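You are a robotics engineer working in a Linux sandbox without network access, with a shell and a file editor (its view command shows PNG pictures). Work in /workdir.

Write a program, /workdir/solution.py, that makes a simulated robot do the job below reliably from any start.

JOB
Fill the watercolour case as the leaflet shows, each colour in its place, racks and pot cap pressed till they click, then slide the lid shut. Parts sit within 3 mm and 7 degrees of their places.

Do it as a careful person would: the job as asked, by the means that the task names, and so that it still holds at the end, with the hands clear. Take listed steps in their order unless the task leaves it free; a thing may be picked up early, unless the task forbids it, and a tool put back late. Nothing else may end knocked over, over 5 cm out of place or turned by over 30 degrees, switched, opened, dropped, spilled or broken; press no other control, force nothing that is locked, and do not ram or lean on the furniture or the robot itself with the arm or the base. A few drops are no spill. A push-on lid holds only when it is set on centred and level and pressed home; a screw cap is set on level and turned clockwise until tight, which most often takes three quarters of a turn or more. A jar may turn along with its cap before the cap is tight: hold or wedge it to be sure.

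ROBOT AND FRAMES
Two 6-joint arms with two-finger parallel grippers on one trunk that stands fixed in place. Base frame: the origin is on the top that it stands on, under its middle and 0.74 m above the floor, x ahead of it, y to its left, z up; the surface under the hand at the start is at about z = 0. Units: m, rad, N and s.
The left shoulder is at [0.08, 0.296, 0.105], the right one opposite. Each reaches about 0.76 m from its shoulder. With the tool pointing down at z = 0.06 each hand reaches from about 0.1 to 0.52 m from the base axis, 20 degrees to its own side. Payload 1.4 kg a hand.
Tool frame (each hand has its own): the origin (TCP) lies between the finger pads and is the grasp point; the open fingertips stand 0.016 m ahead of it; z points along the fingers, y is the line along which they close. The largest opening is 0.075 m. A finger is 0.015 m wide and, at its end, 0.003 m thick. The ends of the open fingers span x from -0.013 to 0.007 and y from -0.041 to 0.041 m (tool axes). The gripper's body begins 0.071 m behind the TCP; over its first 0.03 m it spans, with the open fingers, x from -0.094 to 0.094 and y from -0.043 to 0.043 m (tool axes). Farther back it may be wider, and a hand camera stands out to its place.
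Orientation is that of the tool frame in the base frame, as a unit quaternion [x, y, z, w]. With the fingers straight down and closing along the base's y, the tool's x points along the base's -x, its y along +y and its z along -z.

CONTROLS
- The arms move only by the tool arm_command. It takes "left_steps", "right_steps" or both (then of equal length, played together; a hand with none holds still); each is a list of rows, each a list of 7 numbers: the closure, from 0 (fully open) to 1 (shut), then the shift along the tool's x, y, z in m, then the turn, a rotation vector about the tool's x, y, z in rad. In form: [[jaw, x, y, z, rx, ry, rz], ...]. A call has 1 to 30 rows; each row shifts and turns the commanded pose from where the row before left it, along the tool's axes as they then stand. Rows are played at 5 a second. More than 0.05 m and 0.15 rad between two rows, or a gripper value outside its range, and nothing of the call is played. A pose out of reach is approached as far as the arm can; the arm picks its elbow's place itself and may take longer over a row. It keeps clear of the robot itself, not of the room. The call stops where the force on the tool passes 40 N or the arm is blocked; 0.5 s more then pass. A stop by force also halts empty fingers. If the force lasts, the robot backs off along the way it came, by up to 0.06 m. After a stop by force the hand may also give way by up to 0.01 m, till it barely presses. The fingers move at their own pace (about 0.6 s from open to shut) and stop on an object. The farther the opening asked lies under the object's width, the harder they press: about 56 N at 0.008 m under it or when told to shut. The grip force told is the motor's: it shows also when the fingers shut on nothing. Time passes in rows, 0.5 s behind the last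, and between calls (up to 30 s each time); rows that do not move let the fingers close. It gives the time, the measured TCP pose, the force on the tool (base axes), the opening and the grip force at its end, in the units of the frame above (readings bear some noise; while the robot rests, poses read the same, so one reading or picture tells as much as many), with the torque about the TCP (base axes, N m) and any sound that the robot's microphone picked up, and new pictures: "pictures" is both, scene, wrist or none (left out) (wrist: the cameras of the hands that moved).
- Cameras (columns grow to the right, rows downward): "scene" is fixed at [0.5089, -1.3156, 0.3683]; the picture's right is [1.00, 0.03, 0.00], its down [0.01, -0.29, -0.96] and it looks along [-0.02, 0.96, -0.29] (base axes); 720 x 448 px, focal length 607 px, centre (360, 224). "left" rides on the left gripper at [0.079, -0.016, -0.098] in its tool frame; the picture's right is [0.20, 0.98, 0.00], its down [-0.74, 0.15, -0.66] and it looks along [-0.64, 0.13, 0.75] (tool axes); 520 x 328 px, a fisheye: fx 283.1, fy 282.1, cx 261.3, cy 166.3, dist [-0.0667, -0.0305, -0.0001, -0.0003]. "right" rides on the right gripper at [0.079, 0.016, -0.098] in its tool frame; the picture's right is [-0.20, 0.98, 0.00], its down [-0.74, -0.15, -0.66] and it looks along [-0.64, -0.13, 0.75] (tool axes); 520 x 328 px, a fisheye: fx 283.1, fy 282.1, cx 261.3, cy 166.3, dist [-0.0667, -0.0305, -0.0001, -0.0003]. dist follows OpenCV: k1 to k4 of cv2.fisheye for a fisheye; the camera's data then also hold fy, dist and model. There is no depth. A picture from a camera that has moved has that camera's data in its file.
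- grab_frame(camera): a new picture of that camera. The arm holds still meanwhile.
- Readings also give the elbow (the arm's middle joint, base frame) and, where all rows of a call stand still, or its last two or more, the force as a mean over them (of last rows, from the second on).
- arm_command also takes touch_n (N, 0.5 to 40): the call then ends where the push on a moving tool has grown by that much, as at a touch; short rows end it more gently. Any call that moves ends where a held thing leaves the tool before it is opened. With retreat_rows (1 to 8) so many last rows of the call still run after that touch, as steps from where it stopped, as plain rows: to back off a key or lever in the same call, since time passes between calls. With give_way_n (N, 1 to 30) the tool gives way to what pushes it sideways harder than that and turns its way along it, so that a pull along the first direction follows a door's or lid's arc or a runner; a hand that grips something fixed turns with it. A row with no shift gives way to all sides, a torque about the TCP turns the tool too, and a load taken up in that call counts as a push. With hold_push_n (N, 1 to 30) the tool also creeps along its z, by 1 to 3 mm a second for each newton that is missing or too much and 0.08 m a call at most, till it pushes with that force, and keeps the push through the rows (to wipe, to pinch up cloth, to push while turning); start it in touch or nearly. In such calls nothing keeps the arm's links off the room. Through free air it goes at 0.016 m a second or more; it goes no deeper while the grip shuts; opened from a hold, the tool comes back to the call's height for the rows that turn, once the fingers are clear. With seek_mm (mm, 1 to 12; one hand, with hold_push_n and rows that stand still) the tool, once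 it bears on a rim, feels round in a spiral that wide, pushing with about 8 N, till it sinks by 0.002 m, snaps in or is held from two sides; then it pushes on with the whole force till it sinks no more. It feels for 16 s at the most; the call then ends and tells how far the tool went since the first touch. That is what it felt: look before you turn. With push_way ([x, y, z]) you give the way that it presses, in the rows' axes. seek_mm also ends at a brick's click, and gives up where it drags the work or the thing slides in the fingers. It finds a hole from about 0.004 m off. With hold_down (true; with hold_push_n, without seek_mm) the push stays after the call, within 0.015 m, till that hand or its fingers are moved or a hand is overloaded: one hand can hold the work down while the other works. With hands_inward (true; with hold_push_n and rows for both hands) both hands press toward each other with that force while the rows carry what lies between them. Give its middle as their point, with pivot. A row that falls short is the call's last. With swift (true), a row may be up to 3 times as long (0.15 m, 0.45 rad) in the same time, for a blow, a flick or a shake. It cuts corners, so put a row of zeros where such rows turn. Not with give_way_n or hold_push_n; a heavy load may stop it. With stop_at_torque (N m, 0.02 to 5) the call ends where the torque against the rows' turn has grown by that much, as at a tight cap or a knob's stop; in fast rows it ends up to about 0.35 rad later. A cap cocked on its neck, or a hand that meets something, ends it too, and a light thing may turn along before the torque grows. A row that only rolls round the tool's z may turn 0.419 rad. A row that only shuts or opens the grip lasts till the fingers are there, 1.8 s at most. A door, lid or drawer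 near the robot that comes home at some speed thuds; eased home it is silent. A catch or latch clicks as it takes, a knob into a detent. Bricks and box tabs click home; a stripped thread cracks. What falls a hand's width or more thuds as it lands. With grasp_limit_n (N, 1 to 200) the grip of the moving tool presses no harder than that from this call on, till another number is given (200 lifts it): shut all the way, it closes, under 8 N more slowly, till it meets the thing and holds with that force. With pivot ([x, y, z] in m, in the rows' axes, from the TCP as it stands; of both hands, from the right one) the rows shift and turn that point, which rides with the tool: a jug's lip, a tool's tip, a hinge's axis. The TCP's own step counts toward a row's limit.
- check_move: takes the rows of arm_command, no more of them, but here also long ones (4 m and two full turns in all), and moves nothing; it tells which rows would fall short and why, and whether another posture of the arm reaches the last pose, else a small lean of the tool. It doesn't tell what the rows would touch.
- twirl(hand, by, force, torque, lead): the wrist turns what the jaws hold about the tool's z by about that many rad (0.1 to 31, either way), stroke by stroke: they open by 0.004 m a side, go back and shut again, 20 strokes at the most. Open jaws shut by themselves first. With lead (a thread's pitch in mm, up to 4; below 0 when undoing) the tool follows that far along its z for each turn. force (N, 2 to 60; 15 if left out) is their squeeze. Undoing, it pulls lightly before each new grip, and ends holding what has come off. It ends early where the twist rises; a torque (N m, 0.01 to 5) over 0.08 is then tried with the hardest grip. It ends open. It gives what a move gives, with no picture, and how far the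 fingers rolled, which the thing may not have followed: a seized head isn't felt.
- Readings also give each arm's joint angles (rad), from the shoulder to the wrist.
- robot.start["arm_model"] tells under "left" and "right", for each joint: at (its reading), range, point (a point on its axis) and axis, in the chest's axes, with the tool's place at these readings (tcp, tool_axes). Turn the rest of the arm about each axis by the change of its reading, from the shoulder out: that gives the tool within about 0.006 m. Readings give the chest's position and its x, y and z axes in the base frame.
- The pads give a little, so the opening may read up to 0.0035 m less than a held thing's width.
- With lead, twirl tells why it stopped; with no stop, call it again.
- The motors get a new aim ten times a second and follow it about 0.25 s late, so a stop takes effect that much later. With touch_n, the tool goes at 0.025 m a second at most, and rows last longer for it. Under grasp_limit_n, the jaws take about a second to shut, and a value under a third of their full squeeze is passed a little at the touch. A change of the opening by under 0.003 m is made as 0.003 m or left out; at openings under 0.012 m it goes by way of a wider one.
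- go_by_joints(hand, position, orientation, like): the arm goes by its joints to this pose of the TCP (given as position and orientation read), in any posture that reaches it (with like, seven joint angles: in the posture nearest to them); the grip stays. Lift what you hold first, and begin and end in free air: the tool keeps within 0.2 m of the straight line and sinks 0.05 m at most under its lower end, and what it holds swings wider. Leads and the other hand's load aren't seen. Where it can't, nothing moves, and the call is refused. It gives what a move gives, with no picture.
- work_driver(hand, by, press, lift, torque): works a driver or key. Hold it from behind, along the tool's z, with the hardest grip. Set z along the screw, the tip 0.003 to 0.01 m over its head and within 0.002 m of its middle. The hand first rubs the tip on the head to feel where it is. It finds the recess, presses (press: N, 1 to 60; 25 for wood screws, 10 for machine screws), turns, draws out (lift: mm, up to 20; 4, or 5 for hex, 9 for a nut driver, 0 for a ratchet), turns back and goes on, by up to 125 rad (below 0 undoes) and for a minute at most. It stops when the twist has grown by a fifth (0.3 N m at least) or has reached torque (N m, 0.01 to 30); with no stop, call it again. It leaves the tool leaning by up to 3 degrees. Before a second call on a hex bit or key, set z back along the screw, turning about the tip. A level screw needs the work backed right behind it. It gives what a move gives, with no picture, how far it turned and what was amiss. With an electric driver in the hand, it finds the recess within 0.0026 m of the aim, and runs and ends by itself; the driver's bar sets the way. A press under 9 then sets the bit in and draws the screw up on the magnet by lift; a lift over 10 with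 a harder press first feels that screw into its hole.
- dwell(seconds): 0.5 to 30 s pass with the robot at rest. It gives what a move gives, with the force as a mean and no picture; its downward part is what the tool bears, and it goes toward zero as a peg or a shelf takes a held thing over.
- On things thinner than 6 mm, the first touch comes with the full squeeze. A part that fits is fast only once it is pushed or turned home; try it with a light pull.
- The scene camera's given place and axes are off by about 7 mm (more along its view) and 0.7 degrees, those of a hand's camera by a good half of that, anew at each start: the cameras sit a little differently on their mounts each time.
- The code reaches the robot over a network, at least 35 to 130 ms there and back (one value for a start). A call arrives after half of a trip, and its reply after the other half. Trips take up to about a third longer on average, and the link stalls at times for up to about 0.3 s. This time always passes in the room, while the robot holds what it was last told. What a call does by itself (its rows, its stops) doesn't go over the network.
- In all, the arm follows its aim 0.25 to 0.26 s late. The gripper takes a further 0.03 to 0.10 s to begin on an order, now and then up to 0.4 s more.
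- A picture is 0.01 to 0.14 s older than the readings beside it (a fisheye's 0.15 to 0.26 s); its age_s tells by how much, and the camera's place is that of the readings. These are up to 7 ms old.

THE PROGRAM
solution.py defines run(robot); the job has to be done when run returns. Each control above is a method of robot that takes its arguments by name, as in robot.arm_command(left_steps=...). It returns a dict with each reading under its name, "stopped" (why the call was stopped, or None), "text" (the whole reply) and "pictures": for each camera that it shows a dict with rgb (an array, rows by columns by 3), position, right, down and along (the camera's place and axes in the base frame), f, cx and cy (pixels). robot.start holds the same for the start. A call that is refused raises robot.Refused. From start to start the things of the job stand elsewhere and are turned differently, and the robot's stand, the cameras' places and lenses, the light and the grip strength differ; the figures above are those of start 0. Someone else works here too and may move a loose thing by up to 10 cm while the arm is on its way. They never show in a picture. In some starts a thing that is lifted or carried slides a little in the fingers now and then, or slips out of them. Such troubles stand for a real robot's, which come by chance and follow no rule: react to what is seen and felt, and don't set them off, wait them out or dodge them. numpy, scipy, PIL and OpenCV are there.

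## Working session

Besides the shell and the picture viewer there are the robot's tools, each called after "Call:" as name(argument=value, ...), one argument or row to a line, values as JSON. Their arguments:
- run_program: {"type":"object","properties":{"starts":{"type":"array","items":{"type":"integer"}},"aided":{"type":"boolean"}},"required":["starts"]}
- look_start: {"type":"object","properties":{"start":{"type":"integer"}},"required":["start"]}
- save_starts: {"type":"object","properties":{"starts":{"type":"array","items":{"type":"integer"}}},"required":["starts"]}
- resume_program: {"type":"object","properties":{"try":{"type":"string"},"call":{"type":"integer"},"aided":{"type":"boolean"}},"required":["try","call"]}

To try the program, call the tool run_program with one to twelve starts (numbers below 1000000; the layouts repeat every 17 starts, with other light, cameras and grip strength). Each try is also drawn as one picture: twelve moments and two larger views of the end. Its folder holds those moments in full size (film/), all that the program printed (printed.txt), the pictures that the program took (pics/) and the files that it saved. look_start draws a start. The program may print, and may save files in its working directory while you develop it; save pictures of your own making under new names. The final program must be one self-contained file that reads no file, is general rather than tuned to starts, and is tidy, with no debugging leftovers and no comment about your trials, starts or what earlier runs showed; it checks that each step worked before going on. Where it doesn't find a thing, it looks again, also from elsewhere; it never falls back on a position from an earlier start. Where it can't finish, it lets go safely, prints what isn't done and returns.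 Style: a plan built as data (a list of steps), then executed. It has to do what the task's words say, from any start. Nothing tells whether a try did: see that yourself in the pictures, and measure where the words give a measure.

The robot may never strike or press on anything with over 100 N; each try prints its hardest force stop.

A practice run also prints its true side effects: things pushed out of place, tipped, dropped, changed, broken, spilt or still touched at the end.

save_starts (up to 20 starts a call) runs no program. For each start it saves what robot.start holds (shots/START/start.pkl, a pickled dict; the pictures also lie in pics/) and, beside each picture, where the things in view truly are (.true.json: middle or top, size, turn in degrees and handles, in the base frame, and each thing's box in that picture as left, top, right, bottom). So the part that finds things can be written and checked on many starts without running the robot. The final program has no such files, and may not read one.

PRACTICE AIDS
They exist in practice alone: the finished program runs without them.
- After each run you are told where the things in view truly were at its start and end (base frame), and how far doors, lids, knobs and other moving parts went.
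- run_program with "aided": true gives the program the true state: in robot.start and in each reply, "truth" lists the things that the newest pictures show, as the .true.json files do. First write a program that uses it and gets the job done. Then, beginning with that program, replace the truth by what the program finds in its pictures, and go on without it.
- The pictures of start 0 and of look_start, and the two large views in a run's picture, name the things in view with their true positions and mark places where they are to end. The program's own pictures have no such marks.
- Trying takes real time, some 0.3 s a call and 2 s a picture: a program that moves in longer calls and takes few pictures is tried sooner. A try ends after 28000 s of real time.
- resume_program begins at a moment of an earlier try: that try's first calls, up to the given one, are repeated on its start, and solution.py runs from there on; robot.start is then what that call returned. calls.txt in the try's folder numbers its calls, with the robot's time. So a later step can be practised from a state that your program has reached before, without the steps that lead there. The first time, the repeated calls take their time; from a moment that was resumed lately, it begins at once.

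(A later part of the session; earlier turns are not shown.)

View /workdir/pics/a.png

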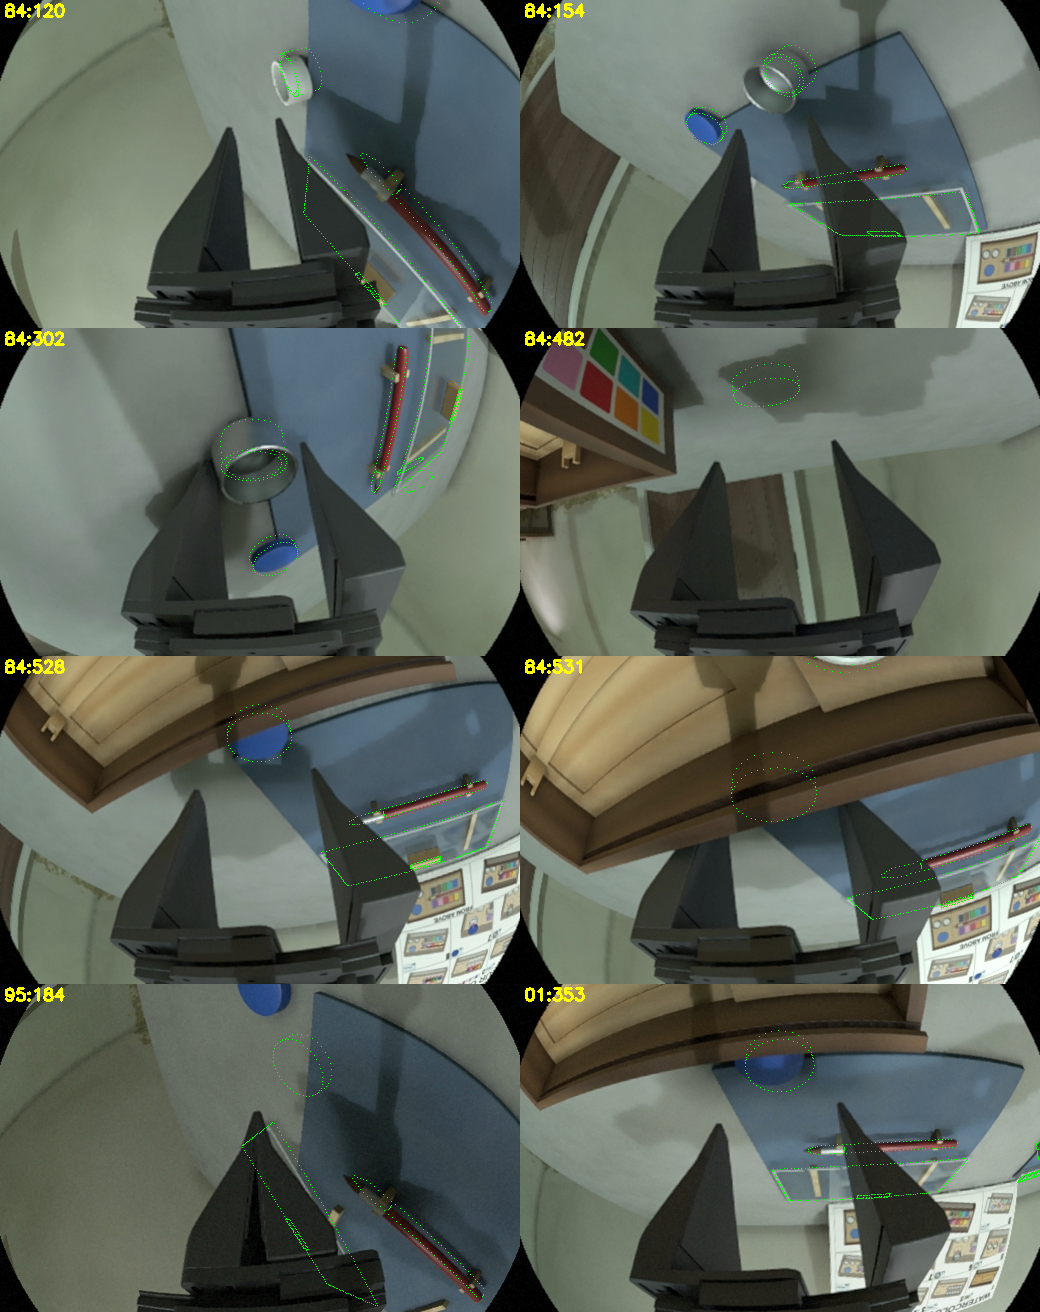

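```bash
cd /workdir && wc -l src/*.py && cat src/k_handler.py
```

```text
   251 src/a_geometry.py
   432 src/b_vision.py
   144 src/c_scene.py
   251 src/d_arm.py
    83 src/e_calibration.py
   175 src/f_parts.py
   221 src/g_room.py
   113 src/h_survey.py
   127 src/i_find.py
   207 src/j_grasps.py
   169 src/j_slides.py
   477 src/k_handler.py
   407 src/l_worker.py
    52 src/m_plan.py
  3109 total


# ---------------------------------------------------------------- handling things on the bench

GRIP_FORCES = {"pan": 56, "rack": 56, "well": 20, "pot": 20, "cap": 20, "brush": 25, "lid": 56, "case": 56, "board": 56}
HELD_DOUBT = np.diag([0.001, 0.0007, 0.0005, 0.01, 0.015, 0.01]) ** 2
SLIP_DOUBT = np.diag([0.0025, 0.001, 0.004, 0.02, 0.15, 0.02]) ** 2
CASE_DOUBT = (0.003, 0.003, 0.003, 0.01, 0.01, 0.02)
NO_FORCE = np.zeros(3)


def close_fit(view, kind, wire, T, doubt, reaches, **options):
    """A fit in one close picture."""
    noise = depth_noise(view, kind, T)
    found = fit(view, wire, T, doubt + noise, reaches, paint_at(view, kind, T), **options)
    found.T = nudge(T, doubt @ np.linalg.solve(doubt + noise, between(T, found.T)))
    return found


class Handler:
    """Finds, takes, puts down and drags things, with one arm at a time while the other is parked."""

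    def __init__(self, robot):
        self.robot, self.arms = robot, [Arm(robot, "left"), Arm(robot, "right")]
        self.room, self.busy = None, self.arms[0]
        self.hands = []     # the arms that are near enough to the bench to be of use
        self.home = None    # where the board with the lid stood

    def use(self, arm):
        if self.busy is not arm:
            self.room.travel(self.busy, self.room.parked(self.busy))
            self.busy = arm

    def go(self, arm, tool):
        """Travel to a pose of the tool and take a picture there."""
        self.use(arm)
        self.room.travel(arm, arm.reach(tool[None])[0], still=2)
        return self.room.look(arm)

    def draw_back(self, arm):
        arm.glide(hover(arm.tool, 0.015), hover(arm.tool), still=2)
        return self.room.look(arm)

    def look_round(self, arm, point, views):
        """A picture of a point from another side than the views have it from; None if the arm has no such pose."""
        room = self.room
        tools = pose(point) @ rot_z(heading(point - arm.root)) @ SLANTS @ shift(z=-0.085)
        rays = unit(apply(tools, arm.mount[:3, 3]) - point)
        apart = np.min([np.full(len(rays), 0.5)] + [norm(rays - unit(view.eye - point)) for view in views], 0)
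        q = inverse(arm.root, tools)
        able = (arm.slack(q) > 0.05) & (rays[:, 2] > 0.6)
        able[able] = room.clearance(arm, q[able], arm.gap) > 0.012
        worths = apart + 0.8 * rays[:, 2] - 0.06 * np.abs(q - arm.q).max(1) - 0.4 * room.behind_walls(point + 0.15 * rays, point + 0.003 * UP)
        return self.go(arm, tools[able][worths[able].argmax()]) if able.any() else None

    def aligned(self, views):
        """Views of the case, shifted so that they agree on its place."""
        views = [copy(view) for view in views]
        for view, case in zip(views, [self.spot_case(view, 0.014) for view in views]):
            view.T = self.room.case.T @ inv(case) @ view.T
        return views

    def viewer(self, point):
        """The arm that is best placed to look at a point."""
        return min(self.hands, key=lambda arm: abs(norm(point - arm.root) - 0.3) - 0.15 * (arm is self.busy))

    def look_closely(self, points):
        """Views of each of some points from two sides."""
        views = []
        for point in points:
            arm, own = self.viewer(point), []
            for _ in range(2):
                own += filter(None, [self.look_round(arm, point, own)])
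            views += own
        return views

    def survey(self):
        """Find the bench with the scene camera, then all that is on it with the hands' cameras."""
        view = View(self.robot.grab_frame(camera="scene")["pictures"]["scene"])
        view.balance(grey_gain(view.rgb, ~view.blocked))
        view.blocked |= view.cover_balls(np.vstack([arm.balls() for arm in self.arms] + [MAST_BALLS]))
        for arm in self.arms:
            arm.sync()
        bench = find_bench(view)
        if bench is None:
            for arm in self.arms:
                arm.follow([moved(arm, arm.q, 0.06 * UP)])
            raise Trouble("the leaflet and the boards were not found")
        room = self.room = Room(self.arms, bench)
        points = bench_points(room)

        def away(arm):
            return norm(arm.root[:2] - apply(bench, (-0.25, 0, 0))[:2])

        main, second = sorted(self.arms, key=away)
        self.busy, hands = second, [main, second][:1 + (away(second) < 0.6)]
        self.use(main)
        views = scan(room, main, points, 5, (0, FULL_GAP, 0.03))
        if second in hands:
            self.use(second)
            own, others = (norm(points[:, :2] - arm.root[:2]) for arm in (second, main))
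            views += scan(room, second, points[own < np.clip(others + 0.15, 0.35, away(second) + 0.05)], 14, (0, FULL_GAP, 0.03))
        calibrate(room, views)
        find_parts(room, views, points)
        idle = room.other(self.busy)
        room.travel(idle, room.parked(idle))
        self.hands, self.home = hands, room.boards[1].T

    def search(self, middle=None):
        """Look anew at all that lies round a point, or on the whole table, and closely at what isn't clear."""
        room, views, case_views = self.room, [], []

        def within(points, radius):
            return norm(points[..., :2] - (points if middle is None else middle)[..., :2]) < radius

        points = bench_points(room, whole=True)
        points = points[within(points, 0.24)]
        reaches = np.array([norm(points[:, :2] - arm.root[:2]) - 0.12 * (arm is self.busy) for arm in self.hands])
        for arm in sorted(self.hands, key=lambda arm: arm is not self.busy):
            own = points[reaches.argmin(0) == self.hands.index(arm)]
            if len(own) > 8:
                self.use(arm)
                views += scan(room, arm, own, 3)
        if within(room.case.middle, 0.17):
            room.put_case(relocate(room, room.case, views))
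        for board in room.boards:
            if board.drags and within(board.middle, 0.17):
                board.T = relocate(room, board, views)
        if within(room.case.middle, 0.22):
            case_views = self.aligned(self.look_closely(apply(room.case.T, MM * np.array([[-60, 0, 25], [55, 0, 25]]))))
        held = [arm.held for arm in self.arms]
        known = [part for part in room.parts if part.seat is not None or part in held or not within(part.middle, 0.17)]
        room.lost += [part for part in room.parts if part not in known]
        room.parts = list(known)
        find_parts(room, views, points, case_views, 0.35)
        note("search", len(views), "views; found", [(p.colour or p.kind.name, round(p.score, 2)) for p in room.parts[len(known):]], len(room.parts))
        unclear = [part for part in room.parts[len(known):] if part.score < 0.65]
        room.lost = [part for part in room.lost if not part.among([other for other in room.parts if other not in unclear])]
        unclear += [part for part in room.lost if within(part.middle, 0.17) and not part.among(room.parts, False)][-3:]
        if unclear:
            views += self.look_closely([part.middle for part in unclear if not room.case.covers(part)])
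            room.parts = known
            find_parts(room, views, points, case_views)
            note("  again", [(p.colour or p.kind.name, round(p.score, 2)) for p in room.parts if p.seat is None], len(room.parts))

    def recover(self, everywhere):
        """After a trouble: get the hand clear, look anew round it or everywhere, and put down what it holds."""
        room, arm = self.room, self.busy
        if not self.hands:
            return
        if not arm.synced:
            arm.sync()
        part, middle = arm.held, arm.tool[:3, 3]
        room.mishaps.append(arm.tool)
        if part is not None and (part.seat is not None or arm.empty):
            arm.held = None
            room.parts = [other for other in room.parts if other is not part or part.seat is not None]
        if arm.held is None and arm.gap > arm.opening + 0.002:
            arm.grip(min(arm.gap + 0.01, FULL_GAP))
        way = room.way_out(arm, arm.q, np.clip(0.09 - middle[2], 0.01, 0.06))
        arm.follow([moved(arm, arm.q, share * way) for share in np.linspace(0.2, 1, 5)], 0.012)
        self.search(None if everywhere else middle)
        for arm in self.hands:
            if arm.held is not None:
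                self.put_away(arm)

    def spot(self, part, view, reach=0.01, height=0.0015):
        """Fit a thing that should lie at rest in a picture; height is the doubt in that."""
        kind, room = part.kind, self.room
        if part is room.case:
            return self.spot_case(view)
        view = view.without([apply(other.T, other.kind.corners) for other in room.parts
                             if other is not part and other.seat is not None and other.kind is PAN_KIND])
        size = kind.half.max()
        T = sweep(view, kind.wire, part.T, reach, 0 if kind.round and part.T[2, 2] > 0.9 else reach / 3 / size / DEG, size)
        guesses = [T]
        for grow in (0.003, -0.003) * (reach > 0.005 and part.seat is None):
            rest = room.settled(kind, levelled(T), grow)
            if all(norm(between(guess, rest)[3:]) > 0.08 for guess in guesses):
                guesses.append(rest)
        fits = [close_fit(view, kind, kind.wire, guess, np.diag([0.003, 0.003, height, lean, lean, 0.05]) ** 2, (6, 4, 2.5),
                          hidden=None if kind is LID_KIND else room.behind_walls)
                for guess in guesses for lean in [0.004 + 0.1 * norm(between(guess, levelled(guess))[3:])]]
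        found = max(fits, key=lambda found: found.score + 0.03 * (found is fits[0]))
        note("spot", kind.name, part.colour, ["%.2f" % f.score for f in fits], between(part.T, found.T), "tilt %.0f" % (tilt_of(found.T) / DEG))
        if found.score < (0.4 if reach > 0.005 else 0.22):
            room.phantoms.append((kind, part.middle))
            raise Trouble(f"the {kind.name} is not where it was")
        if found.score > 0.35:
            part.T = found.T
        if kind is PAN_KIND and reach > 0.005 and part.T[2, 2] > 0.7 and (tone := top_tone(view, kind, part.T)) is not None:
            part.paints.append(tone)
            room.name_paints()
            likeliest = min(PAINTS, key=lambda name: unlike(tone, PAINTS[name]))
            note("  colour", part.colour, likeliest, "%.1f" % unlike(tone, PAINTS[likeliest]), tone)
            if part.colour != likeliest and (part.colour is None or unlike(tone, PAINTS[part.colour]) > 15):
                room.phantoms.append((kind, part.middle))
                raise Trouble(f"the pan is not {part.colour}")
        return part.T

    def spot_held(self, arm, view):
        """Fit the held part in a picture; it counts as having slipped only if that fits clearly better."""
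        kind, T, turn = arm.held.kind, view.tool @ arm.hold, both_parts(view.tool)
        wire = kind.wire if T[2, 3] > MM * CASE_HEIGHT else kind.upper_wire
        fits = [close_fit(view, kind, wire, T, turn @ doubt @ turn.T, reaches, hidden=self.room.behind_walls,
                          blocked=view.off_lens if kind is PAN_KIND else None)
                for doubt, reaches in ((HELD_DOUBT, (5, 3, 2)), (SLIP_DOUBT, (6, 4, 3, 2)), (SLIP_DOUBT, (20, 12, 8, 5, 3, 2)))]
        found = max(fits, key=lambda found: found.score + 0.06 * (found is fits[0]))
        note("held", ["%.2f" % f.score for f in fits], found.count, between(arm.hold, inv(view.tool) @ found.T), "gap %.1f" % (arm.gap / MM))
        if arm.empty:
            raise Trouble(f"the {kind.name} slipped out of the fingers")
        if found.score > 0.3:
            arm.hold = inv(view.tool) @ found.T
        arm.held.T = view.tool @ arm.hold

    def spot_case(self, view, reach=0.01):
        """The case's pose as a picture has it, if that is within reach of the last one."""
        room = self.room
        racks = [part for part in room.parts if part.kind is RACK_KIND and part.seat is not None]
        view = view.without([apply(part.T, part.kind.corners) for part in room.parts
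                             if part not in racks and (part.kind is not LID_KIND or part.seat is not None)])

        def wire(eye, up):
            tops = np.vstack([RACK_TOP[:0]] + [RACK_TOP + np.r_[rack.seat[:3, 3], 0, 0, 0, 0] for rack in racks])
            return np.vstack([case_wire(eye), tops[~behind(tops[:, :3], eye, CASE_WALLS)]])

        fits = [fit(view, wire, T, CASE_DOUBT, (6, 4, 2.5))
                for T in (room.case.T, sweep(view, wire, room.case.T, reach, 300 * reach, 0.1))]
        found = fits[fits[1].score > fits[0].score + 0.03]
        note("case %.2f n %d" % (found.score, found.count), between(room.case.T, found.T))
        if found.score < 0.45 or norm((found.T - room.case.T)[:2, 3]) > reach + 0.005:
            raise Trouble("the case is not where it was")
        room.put_case(found.T)
        return found.T

    def feel(self, arm, part, grasp):
        """Touch the ground on both sides of a small part, which tells its height better than pictures; False if it can't."""
        room, tips = self.room, np.vstack([TIP + (0, side * (grasp.opening / 2 + 0.001), 0) for side in (1, -1)])
        if part.kind in LARGE_KINDS:
            return False

        def heights(tool):
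            return np.array([(apply(tool, tips)[:, 2] - room.support(apply(tool, tips), grow)).min() for grow in (0.003, -0.003)])

        wanted, rest = part.T @ shift(y=-0.01 * grasp.by_rim) @ grasp.T, room.settled(part.kind, levelled(part.T))
        error = part.middle[2] - apply(rest, part.kind.middle)[2]
        if abs(error) > 0.012 or heights(wanted)[1] - error > 0.016:
            return False
        floor = shift(z=error - heights(wanted)[1]) @ wanted
        arm.glide(hover(wanted, 0.012), shift(z=0.006) @ floor, still=2)
        step = np.clip(14 * arm.give(UP), 0.003, 0.014)
        for depth in np.arange(step - 0.006, step + 0.0075, step):
            before = apply(arm.tool, PAD)[2]
            arm.glide(shift(z=-depth) @ floor, still=2)
            if before - apply(arm.tool, PAD)[2] < 0.7 * step:
                break
        felt = min(heights(arm.tool), key=lambda height: abs(height - error))
        note("feel: seen %.1f felt" % (error / MM), heights(arm.tool) / MM, arm.force, "step %.0f depth %.0f" % (step / MM, depth / MM))
        if abs(felt - error) > 0.007:
            return False
        ray = unit(part.middle - apply(hover(wanted), arm.mount[:3, 3]))
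        part.T = pose((felt - error) * ray / ray[2]) @ part.T
        return True

    def approach(self, part, move):
        """Bring the open hand over a thing and look at it; False if the move then turns out not to suit."""
        arm, room, colour = move.arm, self.room, part.colour
        equal = inv(part.T) @ move.start
        part.T, arm.opening = move.start, move.grasp.opening
        if part.seat is not None:
            part.seat = part.seat @ equal
        view = self.go(arm, hover(part.T @ move.grasp.T))
        if part.kind is not BOARD_KIND:
            self.spot(part, view, height=0.004)
        if part.kind in LARGE_KINDS:
            return norm(between(move.start, part.T)[3:]) < 0.22
        rim = apply(room.case.T, CASE_RIM + MM * CASE_HEIGHT * UP)
        if norm(rim - part.middle).min() < 0.1 and view.sees(view.project(rim)).mean() > 0.3:
            self.spot_case(view)
        seen = shift(z=apply(move.start, part.kind.middle)[2] - part.middle[2]) @ part.T
        gap = room.clearance(arm, arm.reach((seen @ move.grasp.T)[None]), arm.opening, None, room.boxes([part]))[0]
        if gap > -0.0015 and part.colour == colour and norm(between(move.start, seen)[3:]) < 0.22:
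            return True
        note("replan gap %.1f" % (gap / MM), between(move.start, seen))
        part.T = seen
        return False

    def descend(self, part, move):
        """Lower the open fingers to a thing that they have approached, and look at it from there."""
        arm, grasp = move.arm, move.grasp
        felt = self.feel(arm, part, grasp)
        if not felt:
            arm.glide(hover(part.T @ grasp.T, 0.015), part.T @ grasp.T, still=2)
        if part.kind not in (CASE_KIND, BOARD_KIND, BRUSH_KIND):
            self.spot(part, self.room.look(arm), 0.01 if grasp.by_rim else 0.004, 0.0004 if felt else 0.0015)

    def seize(self, part, move):
        """Shut the fingers across a thing; gives its pose in the tool frame."""
        arm, grasp, kind = move.arm, move.grasp, part.kind
        self.descend(part, move)
        wanted, allowed = part.T @ grasp.T, np.array([0.002, 0.003, 0.001]) * (3 if kind in LARGE_KINDS else 1.5 if kind.round else 1)
        for attempt in range(5):
            miss = np.abs(arm.miss(wanted))
            note("miss", arm.miss(wanted) / MM)
            if np.any(miss > allowed):
                arm.glide(*[hover(wanted, 0.01 + miss[2])] * int(attempt > 0 or miss[2] > 0.008), wanted, pace=0.008, still=2)
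            if arm.settle(wanted, allowed * (1 + attempt / 3)):
                break
        else:
            raise Trouble(f"the hand did not get to the {kind.name}")
        arm.grip(0, grasp_limit_n=GRIP_FORCES[kind.name])
        miss = arm.miss(wanted)
        note("gap %.1f" % (arm.gap / MM), arm.reply[arm.name + "_grip_force"], miss / MM)
        if not -0.005 < arm.gap - grasp.width < 0.003:
            self.room.phantoms.append((kind, part.middle))
            raise Trouble(f"the {kind.name} was not gripped")
        return pose(-miss * (1, 0, 1)) @ inv(grasp.shut)

    def pinch(self, part, move):
        """Hook a cup by its near rim, tip it till its wall lies along the fingers and shut them; gives its pose in the tool frame."""
        arm, grasp, kind = move.arm, move.grasp, part.kind
        tall, tilt, end = 2 * kind.half[2], tilt_of(grasp.T @ DOWN), yaw_of(grasp.shut @ DOWN)
        self.descend(part, move)

        def tool(back, height):
            return part.T @ astride(kind, back, height, tilt, arm.opening, end)

        def creep(goal, way):
            """Slide the lower fingertip over the ground till it is so far back from where the wall was; gives how far it is."""
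            for back in goal + way * np.arange(0, 0.01, 0.0015):
                arm.glide(tool(back, -0.003), pace=0.003, forces=(-1.2 * UP,), still=2)
                back = -arm.miss(tool(0, 0)) @ (tool(0, 0)[:3, :3].T @ part.T[:3, 1])
                note("creep %.1f %.1f" % (goal / MM, back / MM), arm.miss(tool(0, 0)) @ (tool(0, 0)[:3, :3].T @ part.T[:3, :3]) / MM, "gap %.1f" % (arm.gap / MM), truth(kind.name))
                if way * (goal - back) < 0.001:
                    break
            return back

        arm.glide(tool(0.005, 0.007), pace=0.006, still=2)
        arm.settle(tool(0.005, 0.007), (0.0012, 0.003, 0.003))
        arm.glide(tool(0.005, -0.002), pace=0.004, forces=(NO_FORCE, -UP))
        creep(0, -1)
        arm.opening = (tall - 0.003) * np.sin(tilt) + 0.0025
        start = creep(-0.003, -1)
        creep(start + 0.3 * tall, 1)
        arm.opening -= 0.0035
        creep(start + 0.56 * tall, 1)
        arm.grip(0, grasp_limit_n=GRIP_FORCES[kind.name])
        note("pinch gap %.1f" % (arm.gap / MM), truth(kind.name))
        return inv(grasp.shut)

    def take(self, part, move):
        arm = move.arm
        arm.hold, arm.held, arm.grasp = (self.pinch if move.grasp.by_rim else self.seize)(part, move), part, move.grasp
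        arm.glide(hover(arm.tool), pace=0.02, still=2)
        if arm.empty:
            raise Trouble(f"the {part.kind.name} did not come along")

    def let_go(self, arm, opening):
        arm.push(NO_FORCE, still=1)
        arm.held.T, arm.held = arm.tool @ arm.hold, None
        arm.grip(opening)

    def put(self, part, move):
        arm = move.arm
        self.spot_held(arm, self.go(arm, hover(move.end @ inv(arm.hold))))
        wanted = move.end @ inv(arm.hold)
        arm.glide(hover(wanted, 0.012), shift(z=0.002) @ wanted, still=0)
        arm.glide(shift(z=-0.003) @ wanted, pace=0.003, forces=(NO_FORCE, -1.5 * UP))
        note("put", between(wanted, arm.tool))
        self.let_go(arm, move.grasp.opening)
        part.T = self.room.settled(part.kind, levelled(part.T))
        self.spot(part, self.draw_back(arm), 0.014)

    def put_away(self, arm):
        """Stand what an arm holds on a free place."""
        move = first_move(self.room, [arm], arm.held, None)
        if move is None:
            raise Trouble(f"there is no place to put the {arm.held.kind.name}")
        note("== put away", "tilt %.0f" % (tilt_of(move.end @ inv(arm.hold) @ DOWN) / DEG), "lean %.0f" % (tilt_of(move.end) / DEG))
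        self.put(arm.held, move)

    def slide(self, part, path, pull):
        """Take hold of the case, its lid or a board and slide it as far along a path as an arm can, against a friction of pull N."""
        move, path = farthest_move(self.room, self.hands, part, path)
        note("== slide", part.kind.name, move.arm.name, len(path))
        self.approach(part, move)
        arm, hold = move.arm, self.seize(part, move)
        tools = (path @ inv(path[0]) @ arm.tool @ hold if part.kind is LID_KIND else path) @ inv(hold)
        arm.glide(*tools[1:], forces=pull * unit(np.diff(apply(tools, PAD), axis=0) * (1, 1, 0)))
        note("slid", between(tools[-1], arm.tool), arm.force)
        arm.push(NO_FORCE, still=1)
        arm.grip(move.grasp.opening)
        return arm.tool @ hold

    def drag(self, drag):
        """Press the shut fingers on a thing and draw it along."""
        arm, part, room = drag.arm, drag.part, self.room
        tip, before = fingertip(drag.tool), part.T
        spot = apply(inv(before) @ drag.tool, tip)
        note("== drag", part.colour or part.kind.name, "gain %.1f" % drag.gain, spot / MM, drag.way / MM, "tilt %.0f" % (tilt_of(drag.tool @ DOWN) / DEG))
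        arm.opening, part.drags = 0, part.drags + 1
        self.spot(part, self.go(arm, hover(drag.tool)), height=0.004)
        touch = pose(apply(part.T, spot) - apply(before, spot)) @ drag.tool
        press = -(3 + 0.6 * part.kind.weight) * UP
        pull = press + 0.5 * (part.kind.weight - press[2]) * unit(drag.way)
        arm.glide(hover(touch, 0.012), shift(z=0.002) @ touch, pace=0.008, still=0)
        arm.glide(shift(z=-0.002) @ touch, pace=0.002, forces=(NO_FORCE, press), point=tip)
        start = apply(arm.tool, tip)
        note("touch", between(touch, arm.tool), arm.force)
        arm.glide(pose(drag.way - 0.002 * UP) @ touch, pace=0.008, forces=(pull,), point=tip)
        way = (apply(arm.tool, tip) - start) * (1, 1, 0)
        note("drawn", way / MM, between(pose(drag.way) @ touch, arm.tool), arm.force)
        arm.push(NO_FORCE, still=1)
        part.T = room.settled(part.kind, levelled(dragged(part, start, way)))
        self.spot(part, self.draw_back(arm), 0.018, 0.004)

    def make_room(self, for_board):
        """Drag the case by a wall to where the lid can be slid in, if need be out of the board's way; gives the arms that can do that."""
        room = self.room
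        toward = unit(min(((arm.root - self.home[:3, 3]) * (1, 1, 0) for arm in self.hands), key=norm))
        swept = [(pose(way * toward) @ self.home, *BOARD_KIND.boxes[0]) for way in (0, 0.1)]

        def cost_of(places):
            in_the_way = ramp(room.plan_gap(places, CASE_RIM, swept), 0.01, -0.03)
            return np.min([entry_costs(arm, places) for arm in self.hands], 0) + 8 * in_the_way * for_board

        def fitters(place, spare=0):
            arm = min(self.hands, key=lambda arm: entry_costs(arm, place))
            return [arm] if lid_fits(room, arm, place, spare) else []

        for _ in range(6):
            path = case_path(room, cost_of, fitters)
            if path is None:
                return fitters(room.case.T)
            room.put_case(self.slide(room.case, path, 5.5))
            self.spot_case(self.draw_back(self.busy))
        raise Trouble("the case would not go where it is wanted")

    def move_board(self, board, path):
        """Slide the lid's board by a brush rest, and look where it and the lid have got to."""
        board.drags += 1
        before, board.T = board.T, level(self.slide(board, path, 3.5))
        for part in self.room.parts:
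            if part.seat is None and Part(BOARD_KIND, before).covers(part):
                part.T = board.T @ inv(before) @ part.T
            elif part.seat is None and Part(BOARD_KIND, before).covers(part, 0.025):
                part.T = self.room.settled(part.kind, levelled(part.T))
        self.draw_back(self.busy)
        self.search(board.middle)
        note("BOARD", between(self.home, board.T))

    def bring_nearer(self, part):
        """Drag a part, or the board under or in front of it, to where it is easier to take; False if that can't be done."""
        room, board, kind = self.room, self.room.boards[1], part.kind

        def cost_of(poses):
            return remoteness(room, self.hands, kind, poses)

        def by_board():
            if board.drags > 2 or not board.covers(part, 0.04) or cost_of(part.T) < 2:
                return False
            if kind is not LID_KIND:
                self.make_room(True)
            path = board_path(room, board, lambda poses: cost_of(poses @ inv(board.T) @ part.T))
            if path is not None:
                self.move_board(board, path)
            return path is not None

        def by_fingertip():
            if part.drags > 4 or kind in (WELL_KIND, POT_KIND) and part.T[2, 2] > 0.7 or kind is BRUSH_KIND or room.case.covers(part):
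                return False
            drag = best_drag(room, self.hands, part, lambda poses: cost_of(poses) + 0.8 * uneven(room, kind, poses) * (kind is not LID_KIND))
            if drag is not None:
                self.drag(drag)
            return drag is not None

        return by_board() or by_fingertip() if kind is LID_KIND else by_fingertip() or by_board()
```

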